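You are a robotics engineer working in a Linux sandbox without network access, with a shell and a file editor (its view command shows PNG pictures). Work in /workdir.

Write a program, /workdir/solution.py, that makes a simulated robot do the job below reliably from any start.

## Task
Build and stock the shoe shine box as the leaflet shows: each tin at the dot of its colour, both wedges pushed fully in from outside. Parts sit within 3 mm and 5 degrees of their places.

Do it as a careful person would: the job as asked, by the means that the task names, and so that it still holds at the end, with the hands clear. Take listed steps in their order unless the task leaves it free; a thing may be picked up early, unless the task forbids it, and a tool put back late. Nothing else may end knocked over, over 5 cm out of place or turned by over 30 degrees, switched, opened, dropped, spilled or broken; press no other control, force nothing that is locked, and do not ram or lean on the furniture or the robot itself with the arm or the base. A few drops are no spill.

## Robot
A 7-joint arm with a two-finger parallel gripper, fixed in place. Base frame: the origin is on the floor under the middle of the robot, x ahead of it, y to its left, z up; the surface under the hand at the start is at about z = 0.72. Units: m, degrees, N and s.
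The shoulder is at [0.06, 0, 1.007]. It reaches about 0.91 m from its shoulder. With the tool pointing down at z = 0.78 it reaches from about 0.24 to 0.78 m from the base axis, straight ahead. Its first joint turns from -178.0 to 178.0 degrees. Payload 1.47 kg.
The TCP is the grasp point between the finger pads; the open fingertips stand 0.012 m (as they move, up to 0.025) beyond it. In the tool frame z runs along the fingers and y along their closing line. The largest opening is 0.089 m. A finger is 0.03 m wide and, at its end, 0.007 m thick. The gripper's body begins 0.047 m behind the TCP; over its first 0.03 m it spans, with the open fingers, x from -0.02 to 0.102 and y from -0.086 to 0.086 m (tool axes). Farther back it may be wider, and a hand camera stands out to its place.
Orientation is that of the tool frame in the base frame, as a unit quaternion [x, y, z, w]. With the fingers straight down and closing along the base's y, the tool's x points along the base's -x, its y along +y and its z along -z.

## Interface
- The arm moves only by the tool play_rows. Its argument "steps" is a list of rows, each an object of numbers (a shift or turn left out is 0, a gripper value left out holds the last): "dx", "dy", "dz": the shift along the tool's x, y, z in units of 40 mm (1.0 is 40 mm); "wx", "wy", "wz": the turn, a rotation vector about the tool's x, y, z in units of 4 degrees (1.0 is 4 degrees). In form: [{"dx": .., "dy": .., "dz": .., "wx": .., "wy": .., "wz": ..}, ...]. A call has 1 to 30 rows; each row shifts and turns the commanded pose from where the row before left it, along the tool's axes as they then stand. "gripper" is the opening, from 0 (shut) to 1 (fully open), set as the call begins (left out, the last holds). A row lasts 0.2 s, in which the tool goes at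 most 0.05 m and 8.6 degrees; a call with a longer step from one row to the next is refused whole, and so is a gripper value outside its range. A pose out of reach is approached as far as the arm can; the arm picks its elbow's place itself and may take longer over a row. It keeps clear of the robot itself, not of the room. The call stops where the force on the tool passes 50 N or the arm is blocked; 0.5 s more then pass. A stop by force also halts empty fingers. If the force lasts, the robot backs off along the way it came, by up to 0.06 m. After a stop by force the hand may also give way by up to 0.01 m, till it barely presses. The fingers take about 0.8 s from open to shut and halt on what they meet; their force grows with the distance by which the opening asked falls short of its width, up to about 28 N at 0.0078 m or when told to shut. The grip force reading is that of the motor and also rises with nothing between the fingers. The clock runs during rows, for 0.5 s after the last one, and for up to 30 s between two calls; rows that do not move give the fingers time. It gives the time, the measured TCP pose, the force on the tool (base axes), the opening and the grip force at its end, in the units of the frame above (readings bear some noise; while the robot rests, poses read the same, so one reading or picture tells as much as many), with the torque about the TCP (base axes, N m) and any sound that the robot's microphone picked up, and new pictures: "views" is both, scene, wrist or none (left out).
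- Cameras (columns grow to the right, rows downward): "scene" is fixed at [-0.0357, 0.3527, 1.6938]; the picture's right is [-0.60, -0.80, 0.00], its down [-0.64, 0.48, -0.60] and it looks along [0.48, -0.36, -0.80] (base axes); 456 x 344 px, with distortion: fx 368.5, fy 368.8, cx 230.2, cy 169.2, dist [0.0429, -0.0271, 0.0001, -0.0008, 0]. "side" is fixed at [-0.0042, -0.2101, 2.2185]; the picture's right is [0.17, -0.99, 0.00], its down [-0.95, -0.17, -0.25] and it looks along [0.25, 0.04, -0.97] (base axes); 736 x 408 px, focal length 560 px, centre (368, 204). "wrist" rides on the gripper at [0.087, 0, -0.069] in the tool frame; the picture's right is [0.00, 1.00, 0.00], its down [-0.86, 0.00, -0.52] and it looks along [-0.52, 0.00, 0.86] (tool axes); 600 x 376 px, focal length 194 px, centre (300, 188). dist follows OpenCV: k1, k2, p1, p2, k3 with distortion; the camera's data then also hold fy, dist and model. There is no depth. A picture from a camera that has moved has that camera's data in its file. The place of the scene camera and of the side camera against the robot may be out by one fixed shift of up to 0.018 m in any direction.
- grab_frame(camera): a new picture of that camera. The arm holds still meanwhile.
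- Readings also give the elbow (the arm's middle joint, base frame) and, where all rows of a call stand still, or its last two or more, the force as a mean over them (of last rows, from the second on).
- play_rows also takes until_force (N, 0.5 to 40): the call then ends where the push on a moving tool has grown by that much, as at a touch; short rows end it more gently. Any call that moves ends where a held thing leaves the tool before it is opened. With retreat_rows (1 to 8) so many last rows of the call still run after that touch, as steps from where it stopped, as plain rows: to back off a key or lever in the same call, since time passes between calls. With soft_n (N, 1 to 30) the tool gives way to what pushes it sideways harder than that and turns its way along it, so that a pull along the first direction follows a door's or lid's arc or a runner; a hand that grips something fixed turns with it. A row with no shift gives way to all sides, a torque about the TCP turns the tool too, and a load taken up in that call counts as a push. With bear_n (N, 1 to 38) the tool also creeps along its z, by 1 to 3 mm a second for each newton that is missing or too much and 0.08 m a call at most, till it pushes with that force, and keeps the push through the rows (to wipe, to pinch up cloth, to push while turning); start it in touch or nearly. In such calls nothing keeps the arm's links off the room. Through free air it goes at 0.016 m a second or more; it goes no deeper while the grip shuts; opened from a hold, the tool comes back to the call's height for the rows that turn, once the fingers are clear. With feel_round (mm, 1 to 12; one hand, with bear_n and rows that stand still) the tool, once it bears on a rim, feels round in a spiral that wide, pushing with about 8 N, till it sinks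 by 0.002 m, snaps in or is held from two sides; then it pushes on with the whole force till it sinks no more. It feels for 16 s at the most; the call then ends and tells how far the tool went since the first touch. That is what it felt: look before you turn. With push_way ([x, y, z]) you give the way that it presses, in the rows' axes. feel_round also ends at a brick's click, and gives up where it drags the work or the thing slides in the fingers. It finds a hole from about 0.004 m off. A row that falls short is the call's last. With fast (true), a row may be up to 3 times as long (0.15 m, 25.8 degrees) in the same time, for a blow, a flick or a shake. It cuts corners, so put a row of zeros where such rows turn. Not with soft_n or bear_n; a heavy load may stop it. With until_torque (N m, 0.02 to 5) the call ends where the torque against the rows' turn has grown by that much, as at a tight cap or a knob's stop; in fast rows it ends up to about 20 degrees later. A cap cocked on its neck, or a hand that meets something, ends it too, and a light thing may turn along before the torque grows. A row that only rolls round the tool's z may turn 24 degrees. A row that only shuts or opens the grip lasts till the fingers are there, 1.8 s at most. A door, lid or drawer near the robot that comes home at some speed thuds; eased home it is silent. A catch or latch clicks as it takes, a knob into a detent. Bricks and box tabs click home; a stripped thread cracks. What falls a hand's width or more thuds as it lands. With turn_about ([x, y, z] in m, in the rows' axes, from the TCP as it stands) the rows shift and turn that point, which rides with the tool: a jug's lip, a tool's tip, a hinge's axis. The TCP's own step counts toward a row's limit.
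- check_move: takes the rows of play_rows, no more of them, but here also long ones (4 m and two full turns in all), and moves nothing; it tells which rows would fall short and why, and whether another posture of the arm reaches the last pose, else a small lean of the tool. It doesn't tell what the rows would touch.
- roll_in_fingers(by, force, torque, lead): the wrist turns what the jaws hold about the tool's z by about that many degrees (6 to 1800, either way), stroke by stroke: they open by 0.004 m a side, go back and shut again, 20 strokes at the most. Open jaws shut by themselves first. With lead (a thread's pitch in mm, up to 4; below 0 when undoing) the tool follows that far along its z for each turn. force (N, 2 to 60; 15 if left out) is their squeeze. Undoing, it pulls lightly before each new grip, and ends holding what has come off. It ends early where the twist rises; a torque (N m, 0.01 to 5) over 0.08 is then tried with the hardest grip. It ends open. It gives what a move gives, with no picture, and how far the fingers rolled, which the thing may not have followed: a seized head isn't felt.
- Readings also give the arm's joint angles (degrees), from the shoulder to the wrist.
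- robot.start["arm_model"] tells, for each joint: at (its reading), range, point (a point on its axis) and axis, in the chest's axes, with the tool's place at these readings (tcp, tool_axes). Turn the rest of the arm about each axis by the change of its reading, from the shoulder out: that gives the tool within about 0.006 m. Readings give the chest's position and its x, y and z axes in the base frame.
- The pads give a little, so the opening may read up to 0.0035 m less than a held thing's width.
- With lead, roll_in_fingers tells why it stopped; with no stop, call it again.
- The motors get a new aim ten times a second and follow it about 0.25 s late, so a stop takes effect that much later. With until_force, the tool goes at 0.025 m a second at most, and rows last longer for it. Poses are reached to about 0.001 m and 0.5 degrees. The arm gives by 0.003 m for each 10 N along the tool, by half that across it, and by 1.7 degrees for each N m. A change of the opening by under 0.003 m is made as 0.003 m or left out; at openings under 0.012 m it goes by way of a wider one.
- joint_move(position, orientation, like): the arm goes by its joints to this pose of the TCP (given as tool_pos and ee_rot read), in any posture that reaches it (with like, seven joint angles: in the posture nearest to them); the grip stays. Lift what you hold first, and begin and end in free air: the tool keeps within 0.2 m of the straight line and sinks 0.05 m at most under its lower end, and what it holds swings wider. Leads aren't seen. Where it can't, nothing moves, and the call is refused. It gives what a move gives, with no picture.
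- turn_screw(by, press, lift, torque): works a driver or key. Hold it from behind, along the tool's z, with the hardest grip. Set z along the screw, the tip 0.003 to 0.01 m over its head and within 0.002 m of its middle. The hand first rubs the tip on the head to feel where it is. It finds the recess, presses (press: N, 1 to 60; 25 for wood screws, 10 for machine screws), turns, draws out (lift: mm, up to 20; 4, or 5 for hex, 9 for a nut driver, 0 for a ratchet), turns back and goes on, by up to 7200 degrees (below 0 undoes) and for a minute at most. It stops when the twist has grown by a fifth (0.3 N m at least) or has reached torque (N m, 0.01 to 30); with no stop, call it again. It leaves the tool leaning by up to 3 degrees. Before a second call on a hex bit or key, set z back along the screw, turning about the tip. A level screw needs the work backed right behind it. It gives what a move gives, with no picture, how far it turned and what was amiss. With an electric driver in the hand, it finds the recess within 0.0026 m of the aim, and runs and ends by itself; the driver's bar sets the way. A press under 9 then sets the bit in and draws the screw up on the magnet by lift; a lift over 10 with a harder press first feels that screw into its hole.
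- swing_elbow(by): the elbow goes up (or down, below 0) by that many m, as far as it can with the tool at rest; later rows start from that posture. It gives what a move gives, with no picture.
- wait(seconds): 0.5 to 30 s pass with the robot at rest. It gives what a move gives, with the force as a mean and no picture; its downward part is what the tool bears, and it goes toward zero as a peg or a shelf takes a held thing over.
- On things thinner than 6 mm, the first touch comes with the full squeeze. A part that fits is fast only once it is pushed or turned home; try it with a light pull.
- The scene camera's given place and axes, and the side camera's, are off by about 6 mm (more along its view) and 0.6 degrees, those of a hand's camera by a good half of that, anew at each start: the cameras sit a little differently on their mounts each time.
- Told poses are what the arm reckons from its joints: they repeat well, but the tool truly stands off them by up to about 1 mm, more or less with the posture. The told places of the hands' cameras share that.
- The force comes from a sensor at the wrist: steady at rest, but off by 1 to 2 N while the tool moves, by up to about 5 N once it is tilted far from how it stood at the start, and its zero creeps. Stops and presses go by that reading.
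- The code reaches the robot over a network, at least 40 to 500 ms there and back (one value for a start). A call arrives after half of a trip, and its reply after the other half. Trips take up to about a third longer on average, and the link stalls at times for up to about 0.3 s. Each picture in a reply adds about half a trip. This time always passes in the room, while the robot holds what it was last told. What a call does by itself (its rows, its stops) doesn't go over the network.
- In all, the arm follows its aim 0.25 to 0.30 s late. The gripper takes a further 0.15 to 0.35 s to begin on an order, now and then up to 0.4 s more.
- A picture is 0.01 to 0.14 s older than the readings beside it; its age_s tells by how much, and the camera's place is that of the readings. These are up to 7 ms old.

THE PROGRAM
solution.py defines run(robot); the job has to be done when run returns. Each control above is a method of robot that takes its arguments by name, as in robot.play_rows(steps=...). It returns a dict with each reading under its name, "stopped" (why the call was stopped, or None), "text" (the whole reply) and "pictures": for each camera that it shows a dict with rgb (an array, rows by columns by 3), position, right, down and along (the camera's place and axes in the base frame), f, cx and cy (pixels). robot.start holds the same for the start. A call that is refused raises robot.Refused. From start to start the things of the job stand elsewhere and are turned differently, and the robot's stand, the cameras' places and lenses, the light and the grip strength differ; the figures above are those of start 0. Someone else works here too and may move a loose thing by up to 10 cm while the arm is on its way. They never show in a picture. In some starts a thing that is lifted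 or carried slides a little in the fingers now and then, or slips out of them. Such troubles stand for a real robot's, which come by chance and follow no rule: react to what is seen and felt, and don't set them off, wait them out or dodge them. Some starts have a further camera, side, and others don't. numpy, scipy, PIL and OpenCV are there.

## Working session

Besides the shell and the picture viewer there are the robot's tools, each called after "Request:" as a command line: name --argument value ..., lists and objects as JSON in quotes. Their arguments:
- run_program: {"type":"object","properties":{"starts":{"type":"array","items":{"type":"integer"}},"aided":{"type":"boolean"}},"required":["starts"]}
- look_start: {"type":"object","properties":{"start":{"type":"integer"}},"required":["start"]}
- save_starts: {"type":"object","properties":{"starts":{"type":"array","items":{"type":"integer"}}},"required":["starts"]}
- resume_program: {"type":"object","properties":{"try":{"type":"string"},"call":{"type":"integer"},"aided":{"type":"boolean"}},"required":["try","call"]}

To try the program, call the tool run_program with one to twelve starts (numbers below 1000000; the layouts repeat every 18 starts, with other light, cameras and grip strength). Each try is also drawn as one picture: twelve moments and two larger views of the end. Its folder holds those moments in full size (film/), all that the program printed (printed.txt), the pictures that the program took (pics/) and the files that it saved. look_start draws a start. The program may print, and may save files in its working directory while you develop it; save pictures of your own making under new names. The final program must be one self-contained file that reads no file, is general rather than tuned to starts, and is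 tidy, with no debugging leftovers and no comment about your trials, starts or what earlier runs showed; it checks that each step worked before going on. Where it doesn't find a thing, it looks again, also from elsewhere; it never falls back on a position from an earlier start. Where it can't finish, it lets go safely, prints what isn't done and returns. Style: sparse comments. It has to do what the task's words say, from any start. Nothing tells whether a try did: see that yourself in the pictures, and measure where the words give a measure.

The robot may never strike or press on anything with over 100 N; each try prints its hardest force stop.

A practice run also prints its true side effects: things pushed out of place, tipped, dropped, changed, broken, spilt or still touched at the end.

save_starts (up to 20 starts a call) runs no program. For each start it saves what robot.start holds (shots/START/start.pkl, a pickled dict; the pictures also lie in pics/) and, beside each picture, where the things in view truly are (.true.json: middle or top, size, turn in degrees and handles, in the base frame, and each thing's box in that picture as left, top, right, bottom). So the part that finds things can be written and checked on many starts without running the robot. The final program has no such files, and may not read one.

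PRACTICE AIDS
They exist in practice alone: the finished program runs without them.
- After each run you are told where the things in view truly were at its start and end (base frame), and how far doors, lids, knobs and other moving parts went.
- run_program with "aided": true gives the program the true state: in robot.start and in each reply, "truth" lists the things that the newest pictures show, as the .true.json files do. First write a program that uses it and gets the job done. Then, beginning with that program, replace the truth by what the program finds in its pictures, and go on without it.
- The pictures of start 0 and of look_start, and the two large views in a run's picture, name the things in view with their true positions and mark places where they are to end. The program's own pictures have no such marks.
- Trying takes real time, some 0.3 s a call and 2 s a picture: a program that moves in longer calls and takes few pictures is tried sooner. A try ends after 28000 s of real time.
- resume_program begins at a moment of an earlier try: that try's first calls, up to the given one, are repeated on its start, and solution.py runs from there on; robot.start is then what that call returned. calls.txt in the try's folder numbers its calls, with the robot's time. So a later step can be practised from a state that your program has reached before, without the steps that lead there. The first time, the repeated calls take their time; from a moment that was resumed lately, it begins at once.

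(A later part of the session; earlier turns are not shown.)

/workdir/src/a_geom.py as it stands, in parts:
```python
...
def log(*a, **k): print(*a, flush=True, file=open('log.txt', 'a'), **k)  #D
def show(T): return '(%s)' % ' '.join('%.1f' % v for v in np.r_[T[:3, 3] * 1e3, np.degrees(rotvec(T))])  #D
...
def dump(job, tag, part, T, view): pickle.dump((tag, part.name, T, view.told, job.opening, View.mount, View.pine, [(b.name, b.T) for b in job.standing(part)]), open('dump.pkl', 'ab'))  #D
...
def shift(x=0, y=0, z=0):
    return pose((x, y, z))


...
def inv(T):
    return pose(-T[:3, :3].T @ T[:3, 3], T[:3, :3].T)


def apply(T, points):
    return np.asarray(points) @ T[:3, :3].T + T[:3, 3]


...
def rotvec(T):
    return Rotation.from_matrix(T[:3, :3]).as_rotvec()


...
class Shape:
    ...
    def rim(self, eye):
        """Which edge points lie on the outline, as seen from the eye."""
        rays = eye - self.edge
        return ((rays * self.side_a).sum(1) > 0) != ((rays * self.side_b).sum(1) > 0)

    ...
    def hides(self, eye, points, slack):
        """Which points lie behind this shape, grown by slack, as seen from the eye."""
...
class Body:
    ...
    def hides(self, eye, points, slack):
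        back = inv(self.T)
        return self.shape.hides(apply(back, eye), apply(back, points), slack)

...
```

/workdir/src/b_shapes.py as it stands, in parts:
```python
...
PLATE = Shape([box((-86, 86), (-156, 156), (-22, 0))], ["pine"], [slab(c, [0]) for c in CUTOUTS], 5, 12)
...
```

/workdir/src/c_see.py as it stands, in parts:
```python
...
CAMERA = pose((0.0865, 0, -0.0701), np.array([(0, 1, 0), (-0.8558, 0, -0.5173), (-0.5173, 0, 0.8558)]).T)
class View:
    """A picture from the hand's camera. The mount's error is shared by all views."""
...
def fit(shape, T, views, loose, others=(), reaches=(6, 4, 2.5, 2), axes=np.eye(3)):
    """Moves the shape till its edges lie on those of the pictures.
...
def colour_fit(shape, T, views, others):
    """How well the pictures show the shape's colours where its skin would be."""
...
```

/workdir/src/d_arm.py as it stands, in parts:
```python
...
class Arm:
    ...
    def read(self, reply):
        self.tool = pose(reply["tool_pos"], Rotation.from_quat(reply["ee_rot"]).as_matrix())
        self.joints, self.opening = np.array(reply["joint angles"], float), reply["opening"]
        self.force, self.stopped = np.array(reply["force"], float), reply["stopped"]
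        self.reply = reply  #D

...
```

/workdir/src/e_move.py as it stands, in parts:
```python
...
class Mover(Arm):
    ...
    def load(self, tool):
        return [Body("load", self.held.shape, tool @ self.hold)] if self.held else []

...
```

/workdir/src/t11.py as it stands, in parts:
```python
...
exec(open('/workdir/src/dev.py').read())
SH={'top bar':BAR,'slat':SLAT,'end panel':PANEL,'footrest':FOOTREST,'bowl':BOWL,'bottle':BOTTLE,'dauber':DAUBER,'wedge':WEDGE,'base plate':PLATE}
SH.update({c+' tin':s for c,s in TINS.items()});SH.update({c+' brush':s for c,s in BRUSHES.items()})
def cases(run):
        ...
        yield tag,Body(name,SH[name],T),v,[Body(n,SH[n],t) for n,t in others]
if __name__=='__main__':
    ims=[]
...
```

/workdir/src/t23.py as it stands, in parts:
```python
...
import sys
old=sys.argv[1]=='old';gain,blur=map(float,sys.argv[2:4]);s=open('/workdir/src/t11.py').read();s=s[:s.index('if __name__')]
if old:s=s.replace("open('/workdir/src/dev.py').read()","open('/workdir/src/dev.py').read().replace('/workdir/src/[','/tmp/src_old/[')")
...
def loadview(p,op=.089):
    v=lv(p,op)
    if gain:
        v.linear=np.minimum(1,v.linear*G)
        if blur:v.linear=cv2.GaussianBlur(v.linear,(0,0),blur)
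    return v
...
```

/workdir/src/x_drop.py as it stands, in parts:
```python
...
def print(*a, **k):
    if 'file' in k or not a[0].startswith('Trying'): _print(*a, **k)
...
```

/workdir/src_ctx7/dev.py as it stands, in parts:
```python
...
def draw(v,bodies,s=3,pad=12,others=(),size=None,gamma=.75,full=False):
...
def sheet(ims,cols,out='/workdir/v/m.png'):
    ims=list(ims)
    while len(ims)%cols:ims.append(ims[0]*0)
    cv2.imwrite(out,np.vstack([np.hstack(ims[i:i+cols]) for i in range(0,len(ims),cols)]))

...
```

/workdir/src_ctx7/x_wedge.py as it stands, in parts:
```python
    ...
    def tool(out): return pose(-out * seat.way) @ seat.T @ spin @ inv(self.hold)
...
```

```bash
cd /workdir; export OMP_NUM_THREADS=1 OPENBLAS_NUM_THREADS=1; sed -n 25,45p src/b_shapes.py; sed -n 178,186p src/b_shapes.py; grep -n "def judge" -A16 src/f_scene.py; cat src/dev.py; cat > /tmp/a.py <<'E'
exec(open('/workdir/src/t11.py').read().split("if __name__")[0])
ims=[]
for tag,b,v,o in cases('020_start110'):
    if b.name=='end panel' and tag=='gauge':
        im=draw(v,[b],others=o,size=(620,560),pad=25,gamma=.55);cv2.putText(im,tag+' '+v.path[-13:-10],(3,14),0,.5,(0,255,255),1);ims.append(im)
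sheet(ims[:4],2)
E
python /tmp/a.py
```

```text
TINS = {c: Shape([TIN], [c], LABEL, 4, 5) for c in ("black", "brown", "red", "blue")}
DAUBER = Shape([lathe([(5, 0), (5, 69)], n=16), lathe([(9, 69), (11, 71), (11, 82.5)], n=24),
                lathe([(10, 82.5), (11, 96)], n=16)], ["pine", "pine", "black"], grain=4, blurred=[2])
BOTTLE = Shape([lathe([(14, 0), (15, 1), (15, 56), (13, 59), (7, 62.5)]), lathe([(8.9, 62.5), (8.9, 78)])],
               ["white", "green"], grain=5)
BRUSHES = {c: Shape([pillow(97.6, 33, 7, 19, 35, 3), box((-46, 46), (-13.5, 13.5), (0, 19))], [c, ""], blurred=[1])
           for c in ("black", "beige", "red")}
PANEL = Shape([box((-40, 40), (-5.9, 5.9), (0, 14)), box((-84, 84), (-6, 6), (14, 48)),
               box((-67.6, 67.6), (-6, 6), (48, 70)), *mirrored(box((76.4, 84), (-6, 6), (48, 70))),
               upright([(-50, 70), (50, 70), (26, 118), (-26, 118)], 12), box((-15, 15), (-6, 6), (118, 129.6)),
               *mirrored(box((5.6, 15), (-6, 6), (129.6, 141))),
               upright([(-15, 141), (15, 141), (15, 151), (12, 155), (-12, 155), (-15, 151)], 12)],
              ["pine"] * 10, spacing=4, grain=8)
SLAT = Shape([upright([(-158, 12), (158, 12), (158, 34), (154, 38), (-154, 38), (-158, 34)], 8),
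              box((-131.5, 131.5), (-4, 4), (0, 12)), *mirrored(box((144.5, 158), (-4, 4), (0, 12)))],
             ["walnut"] * 4, spacing=4, grain=8)
BAR = Shape([box((-131.4, 131.4), (-25, 25), (0, 12)),
             *mirrored(box((131.4, 144.6), (15.4, 25), (0, 12)), box((131.4, 144.6), (-25, -15.4), (0, 12)),
                       slab([(144.6, s * 25) for s in (1, -1)] + [p for p in rounded(330, 50, 6) if p[0] > 0], (0, 12)),
                       lathe([(4, 12), (4, 19.5), (2.7, 22)], x=40, n=12))], ["pine"] * 9,
            [slab(ring(4, x, n=16), [12]) for x in (40, -40)], spacing=4, grain=9, blurred=(7, 8))
                   cradle=Shape([lathe([(11, -10), (11, 14)], n=8)], spacing=10))
BOTTLE_KIND = Kind(BOTTLE, [(AS_IS, ROUND, 0, 1), (turn(Y, 90), 360, 0, 1), (turn(Y, 58), 360, 0, 0.9)], (0, 1),
                   [((0, 0, 47), Y, 30, 0), ((0, 0, 34), Y, 30, 0.3)], ALL_ROUND)
PANEL_KIND = Kind(PANEL, [(AS_IS, 180, 0, 1), (turn(X, 90), 360, 0, 0.9)], (0, 1),
                  [((0, 0, 143), Y, 12, 0), ((0, 0, 140), X, 30, 2)], (0, 180), cradle=block((-48, 48), (-14, 14), (-10, 11)))
SLAT_KIND = Kind(SLAT, [(AS_IS, 180, 0, 1), (turn(X, 90), 360, 0, 0.9)], (0,),
                 [((x, 0, 30), Y, 8, x / 200) for x in (0, 56)]
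                 + [((x, y, 19), Z, 38, x / 25) for x in (0, 40) for y in (2.4, -2.4)], (0, 180),
                 cradle=Shape(mirrored(box((85, 105), (-12, 12), (-10, 12))), spacing=10),
50:    def judge(self, body, T, views, loose, reaches=(6, 4, 2.5, 2), axes=None):
51-        """Fits the body near T. Returns how well the pictures then bear it out, and its pose."""
52-        others = self.hiding(body)
53-        views, _ = best_views(body.shape, T, views, others)
54-        T, quality = fit(body.shape, T, views, loose, others, reaches, self.frame[:3, :3] if axes is None else axes)
55-        return quality * min(1, colour_fit(body.shape, T, views, others) / 0.33), T
56-
57-    def plausibility(self, part, T):
58-        """How well a loose part can lie so: borne by other things, and inside none but a hole or a cradle of its kind."""
59-        body, others = Body(part.name, part.shape, T), self.standing(part, self.plate)
60-        if any(np.linalg.norm(body.centre - other.centre) < 0.012 for other in others):
61-            return 0
62-        own = [c for c in self.cradles if c.shape is part.kind.cradle]
63-        gaps = {b: body.gap(b, 0.006) for b in others + self.supports + self.cradles + [self.plate]}
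64-        near, points = [b for b in gaps if gaps[b] < 0.006], apply(T, part.shape.probes)
65-        local = apply(inv(self.plate.T), points)
66-        in_hole = ((local[:, None, :2] > HOLES[:, 0]) & (local[:, None, :2] < HOLES[:, 1])).all(2).any(1)
import sys,json,glob,os,pickle
sys.path.insert(0,'/workdir/src')
for f in sorted(glob.glob('/workdir/src/[a-h]_*.py')): exec(compile(open(f).read(),f,'exec'))
from util import loadpic,ORG
dump=lambda *a:None
log=print
np.set_printoptions(precision=3,suppress=True,linewidth=170)
CAMT=pose((.0865,0,-.0701),np.array([[0,1,0],[-.8558,0,-.5173],[-.5173,0,.8558]]).T)
def loadview(path,opening=.089):
    c=loadpic(path);T=pose(c['position'],np.c_[c['right'],c['down'],c['along']]);v=View(c,opening);v.path=path;return v
def draw(v,bodies,s=3,pad=12,others=(),size=None,gamma=.75,full=False):
    im=cv2.resize((255*(v.rgb[...,::-1]/255)**gamma).astype('u1'),None,fx=s,fy=s,interpolation=cv2.INTER_CUBIC);allp=[]
    for b in bodies:
        _,px,_=v.outline(b.shape,b.T,others);allp.append(px)
        for p in px:cv2.circle(im,tuple(int(k) for k in np.round(((p+.5)*s-.5)*4)),4,(255,0,255),-1,cv2.LINE_AA,2)
    allp=np.vstack(allp)
    if full or not len(allp):out=im
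    else:
        lo=np.maximum((allp.min(0)-pad)*s,0).astype(int);hi=((allp.max(0)+pad)*s).astype(int);out=im[lo[1]:hi[1],lo[0]:hi[0]]
    out=out[::-1,::-1]
    if size:
        k=min(size[0]/out.shape[1],size[1]/out.shape[0]);out=cv2.resize(out,None,fx=k,fy=k,interpolation=cv2.INTER_AREA)[:size[1],:size[0]]
        out=np.pad(out,((0,size[1]-out.shape[0]),(0,size[0]-out.shape[1]),(0,0)))
    return np.ascontiguousarray(out)
def sheet(ims,cols,out='/workdir/v/m.png'):
    ims=list(ims)
    while len(ims)%cols:ims.append(ims[0]*0)
    cv2.imwrite(out,np.vstack([np.hstack(ims[i:i+cols]) for i in range(0,len(ims),cols)]))

def surveys(): return sorted(glob.glob('/workdir/runs/00[78]_start*'),key=lambda d:int(d.split('start')[-1])%18)
def layout(d): return int(d.rstrip('/').split('start')[-1])%18
def load_run(d): return [loadview(p) for p in sorted(glob.glob(d+'/pics/*wrist.png'))]
def truth(n):
    seen={}
    for f in glob.glob(f'/workdir/shots/{n}/pics/*.true.json'):
        for t in json.load(open(f))['things']: seen[(t['name'],tuple(np.round(t['centre'],2)))]=t
    return list(seen.values())
keep=lambda *a:None
```

View /workdir/v/m.png

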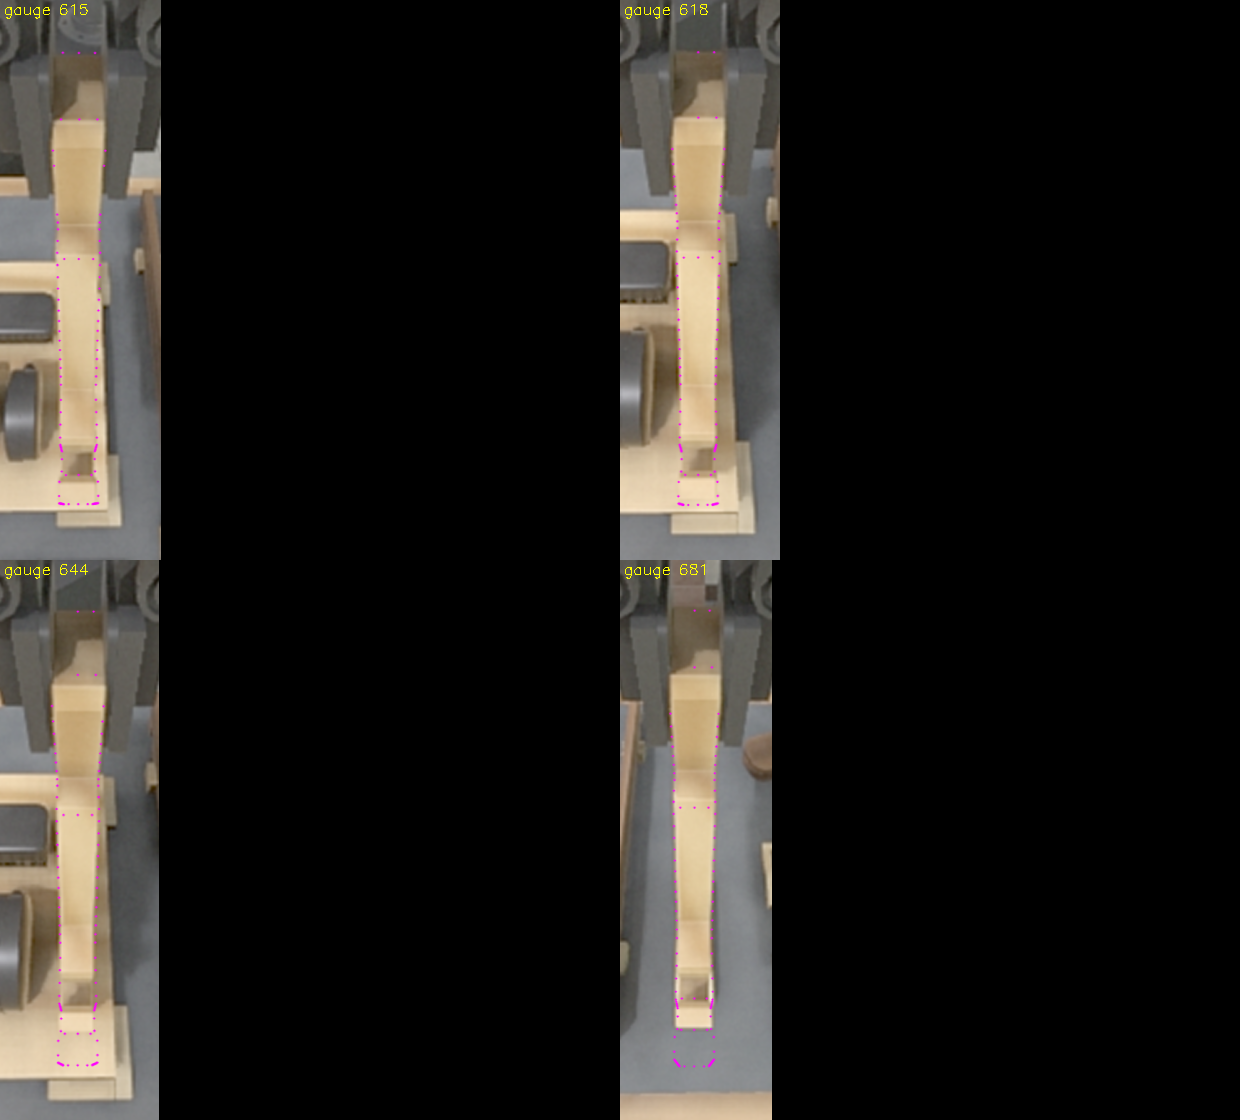

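```bash
cd /workdir; cat > /tmp/a.py <<'E'
import glob,re
for d in sorted(glob.glob('runs/01[5-9]*')+glob.glob('runs/020*')):
    try:L=open(d+'/log.txt').read().splitlines()
    except: continue
    for i,l in enumerate(L):
        if l.startswith('take end panel'):
            out=[]
            for m in L[i+1:]:
                if m.startswith('  gauge'):
                    v=m[m.index('(')+1:m.index(')')].split();out.append('g%s/%s/%s%s'%(v[0],v[2],v[4],'S' if 'SLID' in m else ''))
                if m.startswith('  peck'):
                    out.append(re.sub(r'\s+',' ',m[6:]));break
                if m.startswith(('state','TROUBLE')):out=None;break
            if out:print(d[5:],l.split()[8],' '.join(out))
E
python /tmp/a.py | awk 'length<200' | head -120
```

```text
016_start57 180.0 g-0.1/-0.2/0.1 g-0.0/-0.1/0.1  [0.15 0.18 0.04] push [0.05 0.18 0.04]
016_start57 -0.0 g-0.1/-0.0/-0.3 g0.0/-0.0/-0.3  [-0.72 -0.19 -0.24] push [-0.12 -0.89 -0.44]
016_start58 180.0 g0.2/0.1/0.1 g0.0/0.0/0.0  [ 0.51 0.29 -0.19] push [-0.19 0.59 -0.29]
016_start58 -0.0 g0.2/0.1/-0.2 g0.1/-0.0/0.0  [ 0.11 -0.49 -0.66] push [ 0.11 -0.59 -0.56]
016_start60 180.0 g0.0/0.2/0.6 g-0.0/0.1/-0.2  [ 0.51 -0.1 -0.57] push [-0.09 -0.3 -1.07]
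016_start60 -165.0 g0.0/0.0/-0.0 g0.0/-0.1/-0.0  [ 0.29 -0.24 -0.9 ] push [ 0.49 -0.74 -0.9 ]
016_start62 -0.0 g0.2/0.1/0.0 g-0.0/-0.0/-0.0  [ 0.3 0.13 -0.46] push [ 0.4 -0.07 -0.46]
016_start62 180.0 g0.0/-0.0/0.0 g0.1/-0.0/0.0  [ 0.16 -0.47 -0.17] push [ 0.36 -0.67 -0.17]
016_start63 -0.0 g-0.0/0.0/0.0 g-0.0/0.0/-0.0  [-0.07 0.23 -0.35] push [-0.17 0.33 -0.35]
016_start63 180.0 g0.5/0.3/-0.2 g0.2/0.1/-0.1  [ 0.58 -0.01 3.6 ] push [ 0.48 -0.21 3.7 ]
016_start66 -165.0 g0.3/0.2/-0.1 g0.0/0.0/0.1  [ 0.19 -0.11 -0.29] push [-0.11 0.19 -0.49]
016_start66 -165.0 g0.4/0.4/-0.0 g-0.1/0.2/0.1  [ 0.16 -0.31 -0.72] push [ 0.26 -0.61 -0.82]
016_start69 180.0 g0.3/0.1/0.0 g0.0/-0.0/-0.0  [ 0.13 -0.18 -0.39] push [-0.27 -0.18 -0.39]
016_start69 -165.0 g0.1/0.1/-0.1 g-0.0/0.1/0.1  [ 0.16 0.15 -0.48] push [ 0.66 -0.85 -0.68]
016_start70 -0.0 g0.2/0.1/-0.1 g-0.0/0.0/-0.1  [0.09 0.42 9.78] push [-0.21 0.72 -0.42]
016_start70 180.0 g0.3/0.2/-0.1 g0.1/0.0/-0.0  [ 0.56 -0.1 -0.1 ] push [ 0.46 -0.2 -0.1 ]
017_start72 -0.0 g-0.4/-0.0/0.1 g0.1/-0.1/-0.0  [-0.18 0.02 -0.39] push [-0.28 0.32 -0.39]
017_start72 180.0 g0.1/0.1/0.2 g-0.1/0.0/-0.0  [-0.35 -0.28 0.11] push [-0.35 -0.58 0.01]
017_start73 -0.0 g0.4/0.3/-0.1 g0.1/0.0/0.1  [ 0.18 0.51 -0.37] push [-0.02 0.81 -0.37]
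017_start73 -69.3 g-0.1/-0.3/0.1 g0.2/6.8/0.4S g0.4/0.2/-0.3  [0.09 0.15 9.05] push [ 0.79 -0.15 8.85]
017_start73 -100.8 g0.2/6.8/0.4S g0.4/0.2/-0.3  [0.09 0.15 9.05] push [ 0.79 -0.15 8.85]
017_start74 180.0 g-0.0/-0.0/-0.0 g-0.1/0.0/-0.3  [ 0.11 -0.01 10.26] push [-0.39 0.19 -0.24]
017_start74 180.0 g0.1/-0.0/-0.5 g0.1/0.1/0.3  [ 0.14 -0.39 0.08] push [ 0.14 -0.19 0.08]
017_start77 180.0 g0.2/0.1/-0.2 g0.0/0.1/0.1  [ 0.36 -0.03 -0.43] push [ 0.46 -0.13 -0.43]
017_start77 180.0 g0.2/0.1/-0.0 g0.1/-0.0/-0.0  [ 0.44 -0.45 0.12] push [ 0.04 -0.65 -0.18]
017_start79 -165.0 g-0.3/-0.2/0.0 g-0.0/0.1/-0.0  [ 0.08 -0.42 -0.08] push [-0.02 -0.12 -0.08]
017_start79 -165.0 g-0.7/-0.5/0.3 g-0.2/-0.1/0.0  [-0.14 -0.44 0.07] push [ 0.16 -0.64 0.07]
017_start82 -0.0 g0.4/9.3/-0.1S g0.3/0.1/-0.6  [0.08 0.73 4.62] push [-0.12 0.83 4.62]
017_start82 180.0 g-0.1/-0.0/-0.1 g-0.1/0.1/-0.2  [ 0.1 -0.15 11.14] push [-0.1 -0.15 0.44]
017_start83 180.0 g-0.1/0.1/0.6 g-0.0/0.0/-0.1  [0.28 0.03 0.53] push [-0.22 0.23 0.03]
017_start85 180.0 g0.1/0.0/0.1 g-0.2/0.0/-0.2  [ 0.34 -0.59 -0.88] push [ 0.24 -0.49 -0.88]
017_start85 -0.0 g0.3/0.1/0.0 g-0.1/0.0/-0.4  [ 0.33 -0.38 -0.63] push [ 0.53 -0.58 -0.53]
017_start86 180.0 g0.0/0.2/0.6 g0.3/-0.0/0.5  [ 0.54 0.09 11.87] push [ 3.94 0.39 10.37]
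017_start86 180.0 g0.3/0.2/0.1 g0.0/0.1/0.0  [ 0.66 0.04 -0.26] push [ 0.16 0.24 -0.56]
017_start86 -0.0 g-0.0/-0.3/-0.2 g-0.0/-0.1/-0.0  [ 0.42 0.03 10.11] push [ 0.72 0.03 -0.69]
017_start89 -165.0 g-0.3/-0.2/0.1 g-0.1/-0.0/0.0  [-0.48 -0.12 0.29] push [-0.78 -0.02 0.29]
017_start89 -0.0 g0.1/-0.0/-0.5 g0.1/0.0/0.1  [ 0.79 0.63 14.03] 
018_start104 -0.0 g-0.0/-0.1/0.1 g-0.3/8.6/0.4S  [ 0.16 0.3 -6.48] free
018_start104 180.0 g0.0/-0.0/-0.0 g-0.2/8.7/0.3S  [-0.3 -0.21 -8.2 ] free
018_start93 -0.0 g0.1/0.0/0.2 g-0.1/0.0/-0.1  [ 0.21 -0.27 9.45] push [ 0.31 -0.27 -0.45]
018_start93 180.0 g0.0/-0.0/-0.2 g0.0/-0.1/-0.1  [-0.23 -0.15 -0.6 ] push [ 0.17 -0.55 -0.6 ]
018_start95 180.0 g0.1/0.0/0.0 g-0.2/8.6/0.4S  [ 0.1 0.31 -6.91] free
018_start95 180.0 g-0.1/-0.1/-0.1 g0.2/-0.1/0.4  [0.19 0.08 0.3 ] push [-0.01 -0.82 0.3 ]
018_start96 -0.0 g0.1/-0.1/0.3 g0.0/-0.1/0.3  [0.93 0.07 0.14] push [ 0.33 0.17 -0.06]
018_start96 -165.0 g-0.4/-0.0/0.1 g-0.0/-0.2/-0.2  [-0.42 -0.08 0.2 ] push [ 0.18 -0.88 0. ]
018_start99 -0.0 g0.3/0.2/-0.0 g0.0/0.1/0.1  [ 0.15 0.03 -0.5 ] push [ 0.05 0.23 -0.5 ]
018_start99 180.0 g0.4/0.2/-0.5 g0.1/0.1/0.4  [-0.18 0.09 -0.58] push [-0.18 -0.41 -0.68]
019_start100 -0.0 g0.0/0.0/0.1 g0.0/-0.0/0.2  [-0.15 0.01 -0.49] push [-0.25 0.21 -0.49]
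019_start100 180.0 g-0.2/-0.1/0.1 g-0.1/0.0/-0.0  [ 0.32 0.27 -0.17] push [ 0.62 -0.03 -0.17]
019_start101 -0.0 g0.2/0.1/-0.0 g-0.1/0.1/-0.1  [-0.04 -0.31 9.72] push [-0.34 0.09 -0.68]
019_start101 -0.0 g0.5/0.2/-0.2 g0.0/0.0/-0.0  [ 0.22 -0.32 -0.58] push [ 0.22 -0.92 -0.78]
019_start102 -165.0 g-0.4/-0.2/0.0 g-0.1/-0.0/-0.0  [-0.72 0.59 10.61] push [-0.72 0.79 10.31]
019_start102 -165.0 g-0.6/-0.4/0.2 g-0.1/-0.0/0.0  [-0.46 -0.52 0.2 ] push [-0.46 -0.82 0.2 ]
019_start105 -0.0 g-0.1/-0.2/-0.0 g0.1/-0.2/-0.0  [-0.21 0.25 -0.38] push [-0.31 0.25 -0.38]
019_start105 -165.0 g-0.1/-0.0/-0.1 g-0.0/0.0/-0.0  [-0.07 -0.79 -0.09] push [ 0.23 -1.49 0.01]
019_start106 -0.0 g-0.2/-0.1/0.1 g-0.0/-0.1/0.1  [-0.17 0.07 10.52] push [-0.07 0.87 -0.28]
019_start106 180.0 g0.2/0.1/-0.0 g0.0/-0.0/-0.0  [ 0.49 -0.22 -0.17] push [ 0.09 -0.52 -0.37]
019_start107 -165.0 g-0.4/-0.3/0.1 g-0.2/-0.1/0.0  [-1. 0.27 0.02] push [-0.8 0.57 -0.08]
019_start107 -0.0 g-0.3/-0.1/0.2 g-0.1/0.1/-0.1  [-0.14 -0.03 -0.42] push [-0.34 -0.23 -0.52]
019_start94 -0.0 g-0.1/-0.2/-0.1 g-0.0/-0.0/0.0  [ 0.05 -0.02 10.29] push [-0.45 -0.32 -0.31]
019_start94 180.0 g-0.1/-0.1/-0.1 g-0.1/-0.1/-0.5  [-0.19 -0.21 11.98] push [-0.29 0.19 0.18]
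019_start98 -0.0 g0.0/-0.1/0.5 g-0.1/0.0/0.5  [-0.25 0.62 12.4 ] 
019_start98 -0.0 g0.5/6.1/0.2S g0.3/-0.1/0.2  [ 0.57 0.58 -4.46] push [ 0.67 0.68 -4.86]
019_start98 -0.0 g0.0/0.0/0.4 g-0.1/-0.1/-0.7  [ 0.1 -0.13 10.12] push [ 0.2 -0.63 -0.18]
020_start108 -0.0 g0.2/0.0/0.0 g0.5/9.4/0.4S  [-0.19 -0.14 -7.31] free
020_start108 110.4 g-0.0/-0.1/-0.2 g-0.0/0.0/0.0  [ 0.42 -0.15 0.65] push [-0.08 -0.55 0.15]
020_start109 -0.0 g0.4/0.2/0.1 g0.2/0.0/0.4  [-0.09 0.2 10.01] push [ 0.01 -0. -0.49]
020_start109 180.0 g0.4/0.2/-0.1 g0.0/0.1/0.1  [ 0.07 -0.18 -0.35] push [ 0.37 -0.28 -0.35]
020_start110 180.0 g0.3/0.1/0.7 g-0.1/0.3/1.0  [ 0.39 -0.24 11.38] push [2.39 2.76 9.58]
020_start110 -165.0 g-0.5/-0.3/0.2 g-0.4/-0.4/0.2  [0.05 0.01 2.67] push [2.45 2.81 0.67]
020_start110 180.0 g0.2/-0.2/0.3 g0.2/-0.1/0.3  [ 0.6 0.33 11.86] push [ 2.8 2.43 10.26]
020_start110 -0.0 g0.1/0.1/0.7 g0.3/0.2/0.6  [0.02 0.18 9.14] push [0.32 0.38 8.94]
020_start110 -0.0 g0.3/0.1/-0.1 g0.1/0.1/-0.0  [-0.09 -0.16 -0.23] push [ 0.21 -0.46 -0.33]
020_start110 -0.0 g0.4/0.1/0.5 g0.2/0.0/0.6  [ 0.6 0.1 11.89] push [ 2. 2.9 10.09]
020_start110 -0.0 g0.3/0.1/0.5 g0.4/12.2/0.6S  [-0.47 -0.56 0.3 ] push [-0.87 -0.16 -0. ]
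020_start110 -0.0 g0.4/-0.1/0.2 g0.1/-0.1/0.3  [ 0.32 -0.13 -0.43] push [-0.08 -0.13 -0.93]
020_start111 180.0 g0.1/0.0/0.0 g-0.0/0.1/0.0  [ 0.1 -0.04 0.71] push [-0.2 -0.04 0.51]
020_start111 -0.0 g-0.0/-0.1/0.1 g-0.0/-0.1/0.0  [ 0.17 -0.08 0.28] push [ 0.17 -0.38 0.28]
020_start113 180.0 g-0.0/-0.0/-0.1 g0.0/0.1/0.1  [-0.01 0.1 -0.31] push [-0.21 -0. -0.51]
020_start113 -0.0 g-0.2/-0.2/-0.5 g0.0/-0.1/-0.1  [ 0.16 0.07 13.17] 
020_start115 -165.0 g-0.5/-0.4/-0.0 g-0.0/-0.0/-0.1  [0.19 0.24 0.39] push [-0.21 0.24 0.19]
020_start115 -0.0 g-0.2/-0.2/0.2 g0.0/-0.1/-0.2  [ 0.12 -0.39 -0.16] push [ 0.02 -0.59 -0.26]
020_start117 -0.0 g-0.2/-0.1/0.2 g-0.0/-0.1/-0.4  [-0.16 0.33 11.01] push [ 0.04 0.33 -0.19]
020_start117 180.0 g-0.2/-0.1/0.3 g-0.1/-0.0/-0.5  [-0.11 0.06 10.53] push [-0.41 -0.04 -0.37]
020_start121 180.0 g0.2/0.2/0.2 g0.0/0.0/0.1  [ 0.38 -0.2 -0.51] push [ 0.38 0.1 -0.51]
020_start121 -0.0 g0.3/0.2/-0.5 g0.1/0.0/-0.2  [ 0.38 -0.21 12.65] 
```

```bash
cd /workdir; sed -n 1,56p src/f_scene.py; ls runs; du -sh runs; cat src/t23.py | head -30
```

```text
# ---------------------------------------------------------------- finding things

Guess = namedtuple("Guess", "merit T")


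def ranked(guesses):
    return sorted(guesses, key=lambda guess: -guess.merit)


def distinct(guesses, points, spacing):
    """The guesses, best first, in which these points of the part lie elsewhere than in any better one."""
    kept = []
    for guess in ranked(guesses):
        if all(np.abs(apply(guess.T, points) - apply(other.T, points)).max() > spacing for other in kept):
            kept.append(guess)
    return kept


class Bench(Mover):
    """Keeps track of what lies where. frame is at the middle of the plate's top, with its x away from the robot."""
    REGION = (-0.24, 0.26), (-0.68, 0.52)
    PLAIN, FOUND, SURE, LIKELY, GONE = 0.72, 0.58, 0.5, 0.38, 0.12

    def __init__(self, robot):
        super().__init__(robot)
        self.plate, self.frame = Part("base plate", Kind(PLATE, [])), shift(z=TABLE_HEIGHT - TABLE.bounds[1, 2])
        self.plate.seated, self.cradles, self.supports = True, [], []
        self.sides = itertools.cycle((0, 50, -50))

    @property
    def floor(self):
        """What may stand about unseen; it is as high as a panel while one of them is not found."""
        if not self.supports:
            return Body("floor", ANYWHERE, shift(z=TABLE_HEIGHT))
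        found = sum(part.kind is PANEL_KIND and part.T is not None for part in self.parts)
        return Body("floor", STRAYS if found == 2 else UNSEEN, self.frame)

    def ground(self, x, y):
        """The height of the plate, the mat or the table, against the plate's top."""
        low, high = MAT.bounds
        inside = np.minimum(np.minimum(x - low[0], high[0] - x), high[1] - np.abs(y))
        off_plate = (np.abs(x) > PLATE.bounds[1, 0]) | (np.abs(y) > PLATE.bounds[1, 1])
        return off_plate * (low[2] + (high[2] - low[2]) * np.clip(0.5 + inside / 0.03, 0, 1))

    def hiding(self, body):
        return self.standing(body) + self.cradles + (self.load(self.tool) if body is not self.held else [])

    def judge(self, body, T, views, loose, reaches=(6, 4, 2.5, 2), axes=None):
        """Fits the body near T. Returns how well the pictures then bear it out, and its pose."""
        others = self.hiding(body)
        views, _ = best_views(body.shape, T, views, others)
        T, quality = fit(body.shape, T, views, loose, others, reaches, self.frame[:3, :3] if axes is None else axes)
        return quality * min(1, colour_fit(body.shape, T, views, others) / 0.33), T

002_start1
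003_start0
004_start0
005_start0
006_start0
007_start16
007_start5
008_start18
008_start19
008_start20
008_start25
008_start27
008_start28
008_start29
008_start30
008_start31
008_start32
008_start33
008_start35
009_start0
010_start0
011_start0
011_start13
012_start0
012_start13
013_start0
014_start37
014_start39
014_start40
014_start41
014_start42
014_start43
014_start50
014_start52
016_start57
016_start58
016_start60
016_start62
016_start63
016_start66
016_start69
016_start70
017_start72
017_start73
017_start74
017_start77
017_start79
017_start82
017_start83
017_start85
017_start86
017_start89
018_start100
018_start101
018_start102
018_start104
018_start93
018_start94
018_start95
018_start96
018_start98
018_start99
019_start100
019_start101
019_start102
019_start105
019_start106
019_start107
019_start94
019_start98
020_start108
020_start109
020_start110
020_start111
020_start113
020_start115
020_start117
020_start121
3.5G	runs
# offline: merits of seated parts in dumped reviews, as seen / overexposed+blurred; t23.py old|new gain blur
import sys
old=sys.argv[1]=='old';gain,blur=map(float,sys.argv[2:4]);s=open('/workdir/src/t11.py').read();s=s[:s.index('if __name__')]
if old:s=s.replace("open('/workdir/src/dev.py').read()","open('/workdir/src/dev.py').read().replace('/workdir/src/[','/tmp/src_old/[')")
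exec(s);import collections
lv=loadview
def loadview(p,op=.089):
    v=lv(p,op)
    if gain:
        v.linear=np.minimum(1,v.linear*G)
        if blur:v.linear=cv2.GaussianBlur(v.linear,(0,0),blur)
    return v
C=collections.defaultdict(list);N=collections.defaultdict(list)
for d in sorted(sum([glob.glob('/workdir/runs/%s*/dump.pkl'%a) for a in sys.argv[4:]],[])):
    d=os.path.dirname(d);s=eval(open(d+'/states.txt').readline());View.mount=np.array(s['mount']);P=np.array(s['parts'][0][0]);G=np.float32(gain*.65/s['pine'][1])
    V=[loadview(p) for p in sorted(glob.glob(d+'/pics/*wrist.png'),key=lambda p:int(os.path.basename(p).split('_')[0]))[2:7]]
    top=apply(P,PLATE.skin[PLATE.normal[:,2]>.9]);pine=np.median(np.vstack([v.colours(top[v.shows(top)]) for v in V]),0) if old else pine_colour(P,V)
    for tag,b,v,o in cases(os.path.basename(d)):
        View.pine=pine
        if tag=='seated':
            for T,L in((b.T,C),(shift(.004,.004,.007)@b.T,N)):
                T,q=fit(b.shape,T,[v],(.7,.7,.7,.5,.5,.5),o,(3,2.5,2),P[:3,:3]);L[b.name].append(q*min(1,colour_fit(b.shape,T,[v],o)/.33))
print(sys.argv[1:4],' | '.join('%s %s/%d'%(k,' '.join('%d'%(100*x) for x in np.percentile(v,(3,15,50))),100*np.percentile(N[k],80)) for k,v in C.items()))
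```

```bash
cd /workdir; export OMP_NUM_THREADS=1 OPENBLAS_NUM_THREADS=1; cat > src/t24.py <<'E'
# gauge experiments on dumped cases
exec(open('/workdir/src/t11.py').read().split("if __name__")[0])
def gauge_cases(run):
    L=open(f'/workdir/runs/{run}/log.txt').read().splitlines();info=[];k=0
    for i,l in enumerate(L):
        if l.startswith('take'):k=0
        if l.startswith('  gauge'):
            nxt=[m for m in L[i+1:i+60]];end=[j for j,m in enumerate(nxt) if m.startswith(('take','state','TROUBLE'))];nxt=nxt[:end[0]] if end else nxt
            info.append((k,l,[m for m in nxt if m.startswith('  peck')]));k+=1
    C=[c for c in ((tag,b,v,o,View.mount,View.pine) for tag,b,v,o in cases(run)) if c[0]=='gauge']
    for (k,l,p),(tag,b,v,o,m,pine) in zip(info,C):yield dict(run=run,k=k,line=l,pecks=p,name=b.name,T=b.T,path=v.path,told=v.told,hand=v.hand,mount=m,pine=pine,others=[(x.name,x.T) for x in o])
if __name__=='__main__':
    out=[]
    for d in sorted(glob.glob('/workdir/runs/01[6-9]*/dump.pkl')+glob.glob('/workdir/runs/020*/dump.pkl')):
        run=d.split('/')[-2];ops=[]
        f=open(d,'rb')
        while True:
            try:r=pickle.load(f)
            except EOFError:break
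            if r[0]=='gauge':ops.append(r[4])
        for c,op in zip(gauge_cases(run),ops):c['op']=op;del c['hand'];out.append(c)
    pickle.dump(out,open('/workdir/v/gauges.pkl','wb'));print(len(out))
E
time python src/t24.py
```

```text
1503
real	0m55.338s
user	0m34.815s
sys	0m2.285s
```

```bash
cd /workdir; export OMP_NUM_THREADS=1 OPENBLAS_NUM_THREADS=1; cat > src/t25.py <<'E'
exec(open('/workdir/src/t11.py').read().split("if __name__")[0])
G=pickle.load(open('/workdir/v/gauges.pkl','rb'))
def load(c):
    View.mount,View.pine=c['mount'],c['pine'];v=loadview(c['path'],c['op']);v.told=c['told'];v.hand.T=c['told']@inv(CAMERA)
    return v,[Body(n,SH[n],t) for n,t in c['others']]
def seq(name):
    for c in G:
        if c['name']==name:
            if c['k']==0:hold=CAMERA@inv(c['told'])@c['T']
            if c['k']<2:yield c,hold
plain=View.outline
def masked(self,shape,T,others=()):
    index,pixels,normals=plain(self,shape,T,others)
    if len(index):
        p=apply(T,shape.edge[index]);plate=[b for b in others if b.shape is PLATE][0]
        keep=~(shape.rim(apply(inv(T),self.eye))[index]&(shape.edge_colour[index]=='pine')&plate.hides(self.eye,self.eye+10*(p-self.eye),0.008))
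        index,pixels,normals=index[keep],pixels[keep],normals[keep]
    return index,pixels,normals
def judge(shape,T,v,o,loose,reaches):
    T,q=fit(shape,T,[v],loose,o,reaches,v.hand.T[:3,:3]);return q*min(1,colour_fit(shape,T,[v],o)/.33),T
if __name__=='__main__':
  name=sys.argv[1]
  for c,hold in seq(name):
    v,o=load(c);tool=v.hand.T;out=[]
    for f in (plain,masked):
        View.outline=f
        F=[judge(SH[name],tool@shift(z=s)@hold,v,o,(.5,.3,.7,.15,.5,.15),(3,3,2)) for s in (0,.003,.006,.009,.012)]
        m,T=max(F,key=lambda c:c[0]);T=T if m>F[0][0]+.1 else F[0][1];d=inv(tool)@T@inv(hold)
        out.append('%s z%5.1f r%5.1f'%(' '.join('%2d'%(100*f[0]) for f in F),1e3*d[2,3],np.degrees(rotvec(d))[1]))
    print(c['run'][1:3],c['run'][9:].rjust(3),c['k'],' | '.join(out),(c['pecks'] or [''])[-1][-7:])
E
time python src/t25.py "end panel" > v/panel.txt; awk '{print}' v/panel.txt | awk '{r1=$0; n=split($0,a,"r"); x=a[2]+0; y=a[3]+0; split($0,b,"z"); z1=b[2]+0; z2=b[3]+0; if (x>0.35||x<-0.35||y>0.35||y<-0.35||z1>2||z2>2) print}'; wc -l v/panel.txt
```

```text
16  60 0 48 38 46 48 46 z  0.2 r  0.6 | 59 27 38 60 37 z  0.1 r -0.0  -1.07]
16  60 1 78 55 34 37 24 z -0.0 r -0.1 |  0 27 10 18  6 z  3.0 r  0.0  -0.9 ]
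16  63 1 52 50 70 40 50 z  5.6 r  0.6 |  0  0  0  0  0 z  0.0 r  0.0   3.7 ]
16  66 1 66 57 45 47 36 z  0.2 r -0.0 |  0  0  1 19  7 z  8.8 r  0.2  -0.49]
16  66 1 80 67 51 47 31 z  0.0 r -0.1 |  0 37  2 16  3 z  2.5 r  0.1  -0.82]
16  69 1 77 63 41 47 28 z  0.1 r -0.0 |  0  0 14 22  3 z  8.6 r  0.3  -0.68]
17  72 0 81 69 68 76 67 z  0.0 r  0.1 |  0  0 31  0 44 z 12.1 r -0.0  -0.39]
17  73 0 25 43 52 41 26 z  6.8 r  0.4 | 19 28 54 42 21 z  6.9 r  0.3  -3.02]
17  73 1 20 42 48 45 26 z  7.0 r  0.1 | 19 29 49 43 22 z  6.8 r  0.2  -3.02]
17  74 0 59 52 52 61 55 z  0.0 r -0.0 |  0 37 29 53 43 z  8.9 r  0.1  -0.24]
17  74 0 69 57 65 68 59 z  0.0 r -0.5 | 66 41 45 55 37 z  0.1 r -0.1   0.08]
17  79 1 79 50 46 47 34 z -0.1 r  0.0 |  0  0 13 20  5 z  8.6 r  0.3  -0.08]
17  79 1 75 45 49 38 31 z -0.5 r  0.2 |  0  5 24  9  5 z  6.0 r  0.0   0.07]
17  82 0 48 56 51 65 54 z  9.3 r -0.1 |  0 50 38 74 52 z  9.2 r -0.2   4.62]
17  82 1 51 60 53 61 58 z  9.2 r -0.5 |  0  0  0  0  0 z -0.0 r  0.0   4.62]
17  83 0 52 46 51 56 49 z  0.1 r  0.6 | 53 32 40 55 33 z  0.0 r  0.0   0.03]
17  85 1 67 50 50 51 40 z  0.0 r -0.4 |  0  0  0  0  0 z -0.0 r -0.0  -0.88]
17  85 1 72 53 54 62 53 z  0.1 r -0.4 |  0  0  0  0  0 z  0.0 r  0.0  -0.53]
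17  86 0 48 38 48 58 50 z  0.3 r  0.6 | 62  0 38 53 47 z  0.1 r -0.1   9.37]
17  86 0 59 45 45 57 47 z  0.2 r  0.1 |  0  0 38 55 43 z  9.0 r -0.0  -0.56]
17  89 0 46 38 40 43 40 z  0.0 r -0.5 | 66 36 36 54 28 z  0.1 r -0.0   0.43]
18 104 0 68 49 56 73 55 z -0.1 r  0.1 |  0  0 45 38  0 z  6.2 r -0.1 8] free
18 104 1 64 54 54 76 51 z  8.6 r  0.5 |  0  0  0  0  0 z  0.0 r  0.0 8] free
18 104 1 64 54 52 80 53 z  8.8 r  0.3 |  0  0  0  0  0 z  0.0 r -0.0  ] free
18  95 1 64 67 51 79 65 z  8.7 r  0.4 | 52  0  0  0  0 z  0.0 r -0.0 1] free
18  96 0 66 59 59 62 59 z -0.1 r  0.3 |  0 29 31 49 33 z  8.9 r  0.1  -0.06]
18  96 1 61 52 55 56 56 z -0.0 r  0.6 |  0  0  0  0  0 z  0.0 r  0.0  -0.06]
18  96 1 75 52 37 33 27 z -0.4 r -0.2 |  0  0 27 15 16 z  6.3 r -0.2   0.  ]
18  99 1 65 48 49 58 47 z  0.1 r -0.5 |  0  0  0  0  0 z  0.0 r  0.0  -0.5 ]
18  99 0 62 52 50 66 55 z  0.2 r -0.5 | 64 47 39 70 29 z  0.3 r -0.2  -0.68]
19 100 0 57 49 50 67 44 z -0.0 r  0.1 | 51 40 43 69 22 z  8.8 r  0.1  -0.49]
19 101 0 55 45 44 58 42 z  0.1 r -0.0 |  0 41 32 58 30 z  8.9 r  0.1  -0.68]
19 102 1 76 50 45 39 48 z -0.2 r  0.1 |  0  0 19  4 14 z  6.3 r -0.2   0.21]
19 102 1 80 54 48 33 31 z -0.4 r  0.2 |  0  0 24  1  1 z  6.2 r -0.2   0.2 ]
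19 105 1 75 62 37 38 36 z -0.0 r -0.1 |  0  0  6 12  2 z  8.7 r  0.2   0.01]
19 106 0 65 56 55 70 54 z -0.2 r  0.1 | 52 39 40 65 26 z  8.6 r  0.2  -0.28]
19 107 1 73 47 47 36 34 z -0.3 r  0.2 |  0  0 17  4  3 z  6.2 r -0.2  -0.08]
19  94 1 66 53 49 40 39 z -0.1 r -0.4 |  0  0  0  0  0 z -0.0 r -0.0   0.18]
19  98 0 66 59 69 58 64 z -0.1 r  0.5 | 57 29 31 65 37 z -0.1 r  0.1 21.48] 
19  98 1 66 58 58 61 60 z -0.2 r -0.5 |  0  0  0  0  0 z  0.0 r -0.0 21.48] 
19  98 0 55 62 69 57 58 z  6.1 r  0.2 | 47 46 60 37 36 z  6.1 r -0.2  -4.86]
19  98 1 57 55 69 62 59 z  6.1 r  0.5 |  0 41 47  0  0 z  6.2 r -0.2  -4.86]
19  98 0 61 44 62 63 53 z  0.0 r  0.4 | 61 38 37 67 31 z -0.0 r  0.0  -0.18]
19  98 1 73 62 63 69 65 z -0.2 r -0.4 |  0  0  0  0  0 z  0.0 r -0.0  -0.18]
20 108 0 30 33 28 34 32 z -0.2 r  0.2 |  0 52 30 47 41 z  2.6 r  0.3 1] free
20 109 1 69 59 60 69 61 z  0.2 r  0.5 | 56  0  0  0  0 z  0.2 r -0.1  -0.49]
20 110 0 66 55 55 67 57 z  0.2 r  0.7 | 62 37 31 56 33 z  0.2 r -0.1   8.18]
20 110 1 64 47 52 44 36 z -0.3 r  0.2 |  0 17 20 10  6 z  6.0 r  0.0 1 0.67]
20 110 0 70 60 58 72 58 z -0.2 r  0.3 |  0 32 34 58 29 z  8.6 r  0.2 2 8.6 ]
20 110 1 69 62 64 72 65 z -0.1 r  0.7 |  0  0  0  0  0 z -0.0 r -0.0 2 8.6 ]
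20 110 0 41 42 42 45 46 z  0.1 r  0.7 | 22 38 31 41 39 z  9.0 r  0.0  -3.12]
20 110 0 70 58 50 63 51 z  0.1 r  0.5 | 66 40 41 60 40 z  0.2 r -0.1 4 8.12]
20 110 0 56 56 57 57 64 z  0.1 r  0.5 | 31 34 56 44 52 z  5.7 r  0.3  -0.  ]
20 110 1 21 21 30 28 32 z 12.2 r -0.1 |  0  0  0  0  0 z -0.0 r  0.0  -0.  ]
20 110 1 71 62 62 71 64 z  0.1 r  0.6 |  0  0  0  0  0 z  0.0 r  0.0  -0.93]
20 111 0 79 56 52 74 55 z  0.0 r  0.1 |  0 36 29 59 30 z  8.9 r  0.1   0.51]
20 113 0 71 64 60 65 59 z -0.0 r -0.1 |  0  0 33 47 32 z  8.8 r  0.2  -0.51]
20 113 0 61 56 59 56 47 z -0.2 r -0.5 | 62 41 34 41 23 z -0.1 r  0.1  -0.23]
20 117 0 52 44 44 55 44 z -0.1 r  0.2 |  0  0 34 54 43 z  8.9 r  0.1  -0.19]
20 121 0 65 54 55 72 60 z  0.2 r  0.2 | 54 27 42 66 32 z  8.8 r  0.2  -0.51]
20 121 1 65 54 61 78 65 z  8.7 r  0.3 |  0  0  0  0  0 z  0.0 r  0.0  -0.51]
20 121 0 56 45 38 44 38 z  0.2 r -0.5 | 70 57 38 56 32 z  0.2 r -0.1  -0.55]
20 121 1 58 57 52 69 51 z  9.1 r -0.1 |  0  0  0  0  0 z  0.0 r -0.0  -0.55]
171 v/panel.txt
real	0m27.273s
user	0m26.293s
sys	0m0.146s
```

```bash
cd /workdir; export OMP_NUM_THREADS=1 OPENBLAS_NUM_THREADS=1; cat > /tmp/a.py <<'E'
exec(open('/workdir/src/t25.py').read().split("if __name__")[0])
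print('SLID cases in logs')
for c in G:
    if 'SLID' in c['line'] and c['name']!='end panel':print(c['run'],c['name'],c['k'],c['line'][8:],(c['pecks'] or [''])[-1][-7:])
name='end panel';R=[]
for c,hold in seq(name):
    v,o=load(c);tool=v.hand.T;d=.5
    F=[judge(SH[name],tool@shift(z=s)@hold,v,o,(.5*d,.3,.7,.15,.5*d*d,.15),(3,3,2))+(s,) for s in (0,.003,.006,.009,.012)]
    m,T,s=max(F,key=lambda c:c[0]-(c[2]>0)*.1-10*c[2]);D=inv(tool)@T@inv(hold);foot=(inv(tool)@T)[:3,3]-hold[:3,3]
    R.append(1e3*foot)
    if s or abs(foot[0])>.0007:print(c['run'],c['k'],' '.join('%2d'%(100*f[0]) for f in F),show(D),1e3*foot,(c['pecks'] or [''])[-1][-7:])
print(np.std(R,0))
E
python /tmp/a.py
```

```text
Traceback (most recent call last):
  File "/tmp/a.py", line 1, in <module>
    exec(open('/workdir/src/t25.py').read().split("if __name__")[0])
    ~~~~^^^^^^^^^^^^^^^^^^^^^^^^^^^^^^^^^^^^^^^^^^^^^^^^^^^^^^^^^^^^
  File "<string>", line 1
    exec(open('/workdir/src/t11.py').read().split("
                                                  ^
SyntaxError: unterminated string literal (detected at line 1)
```

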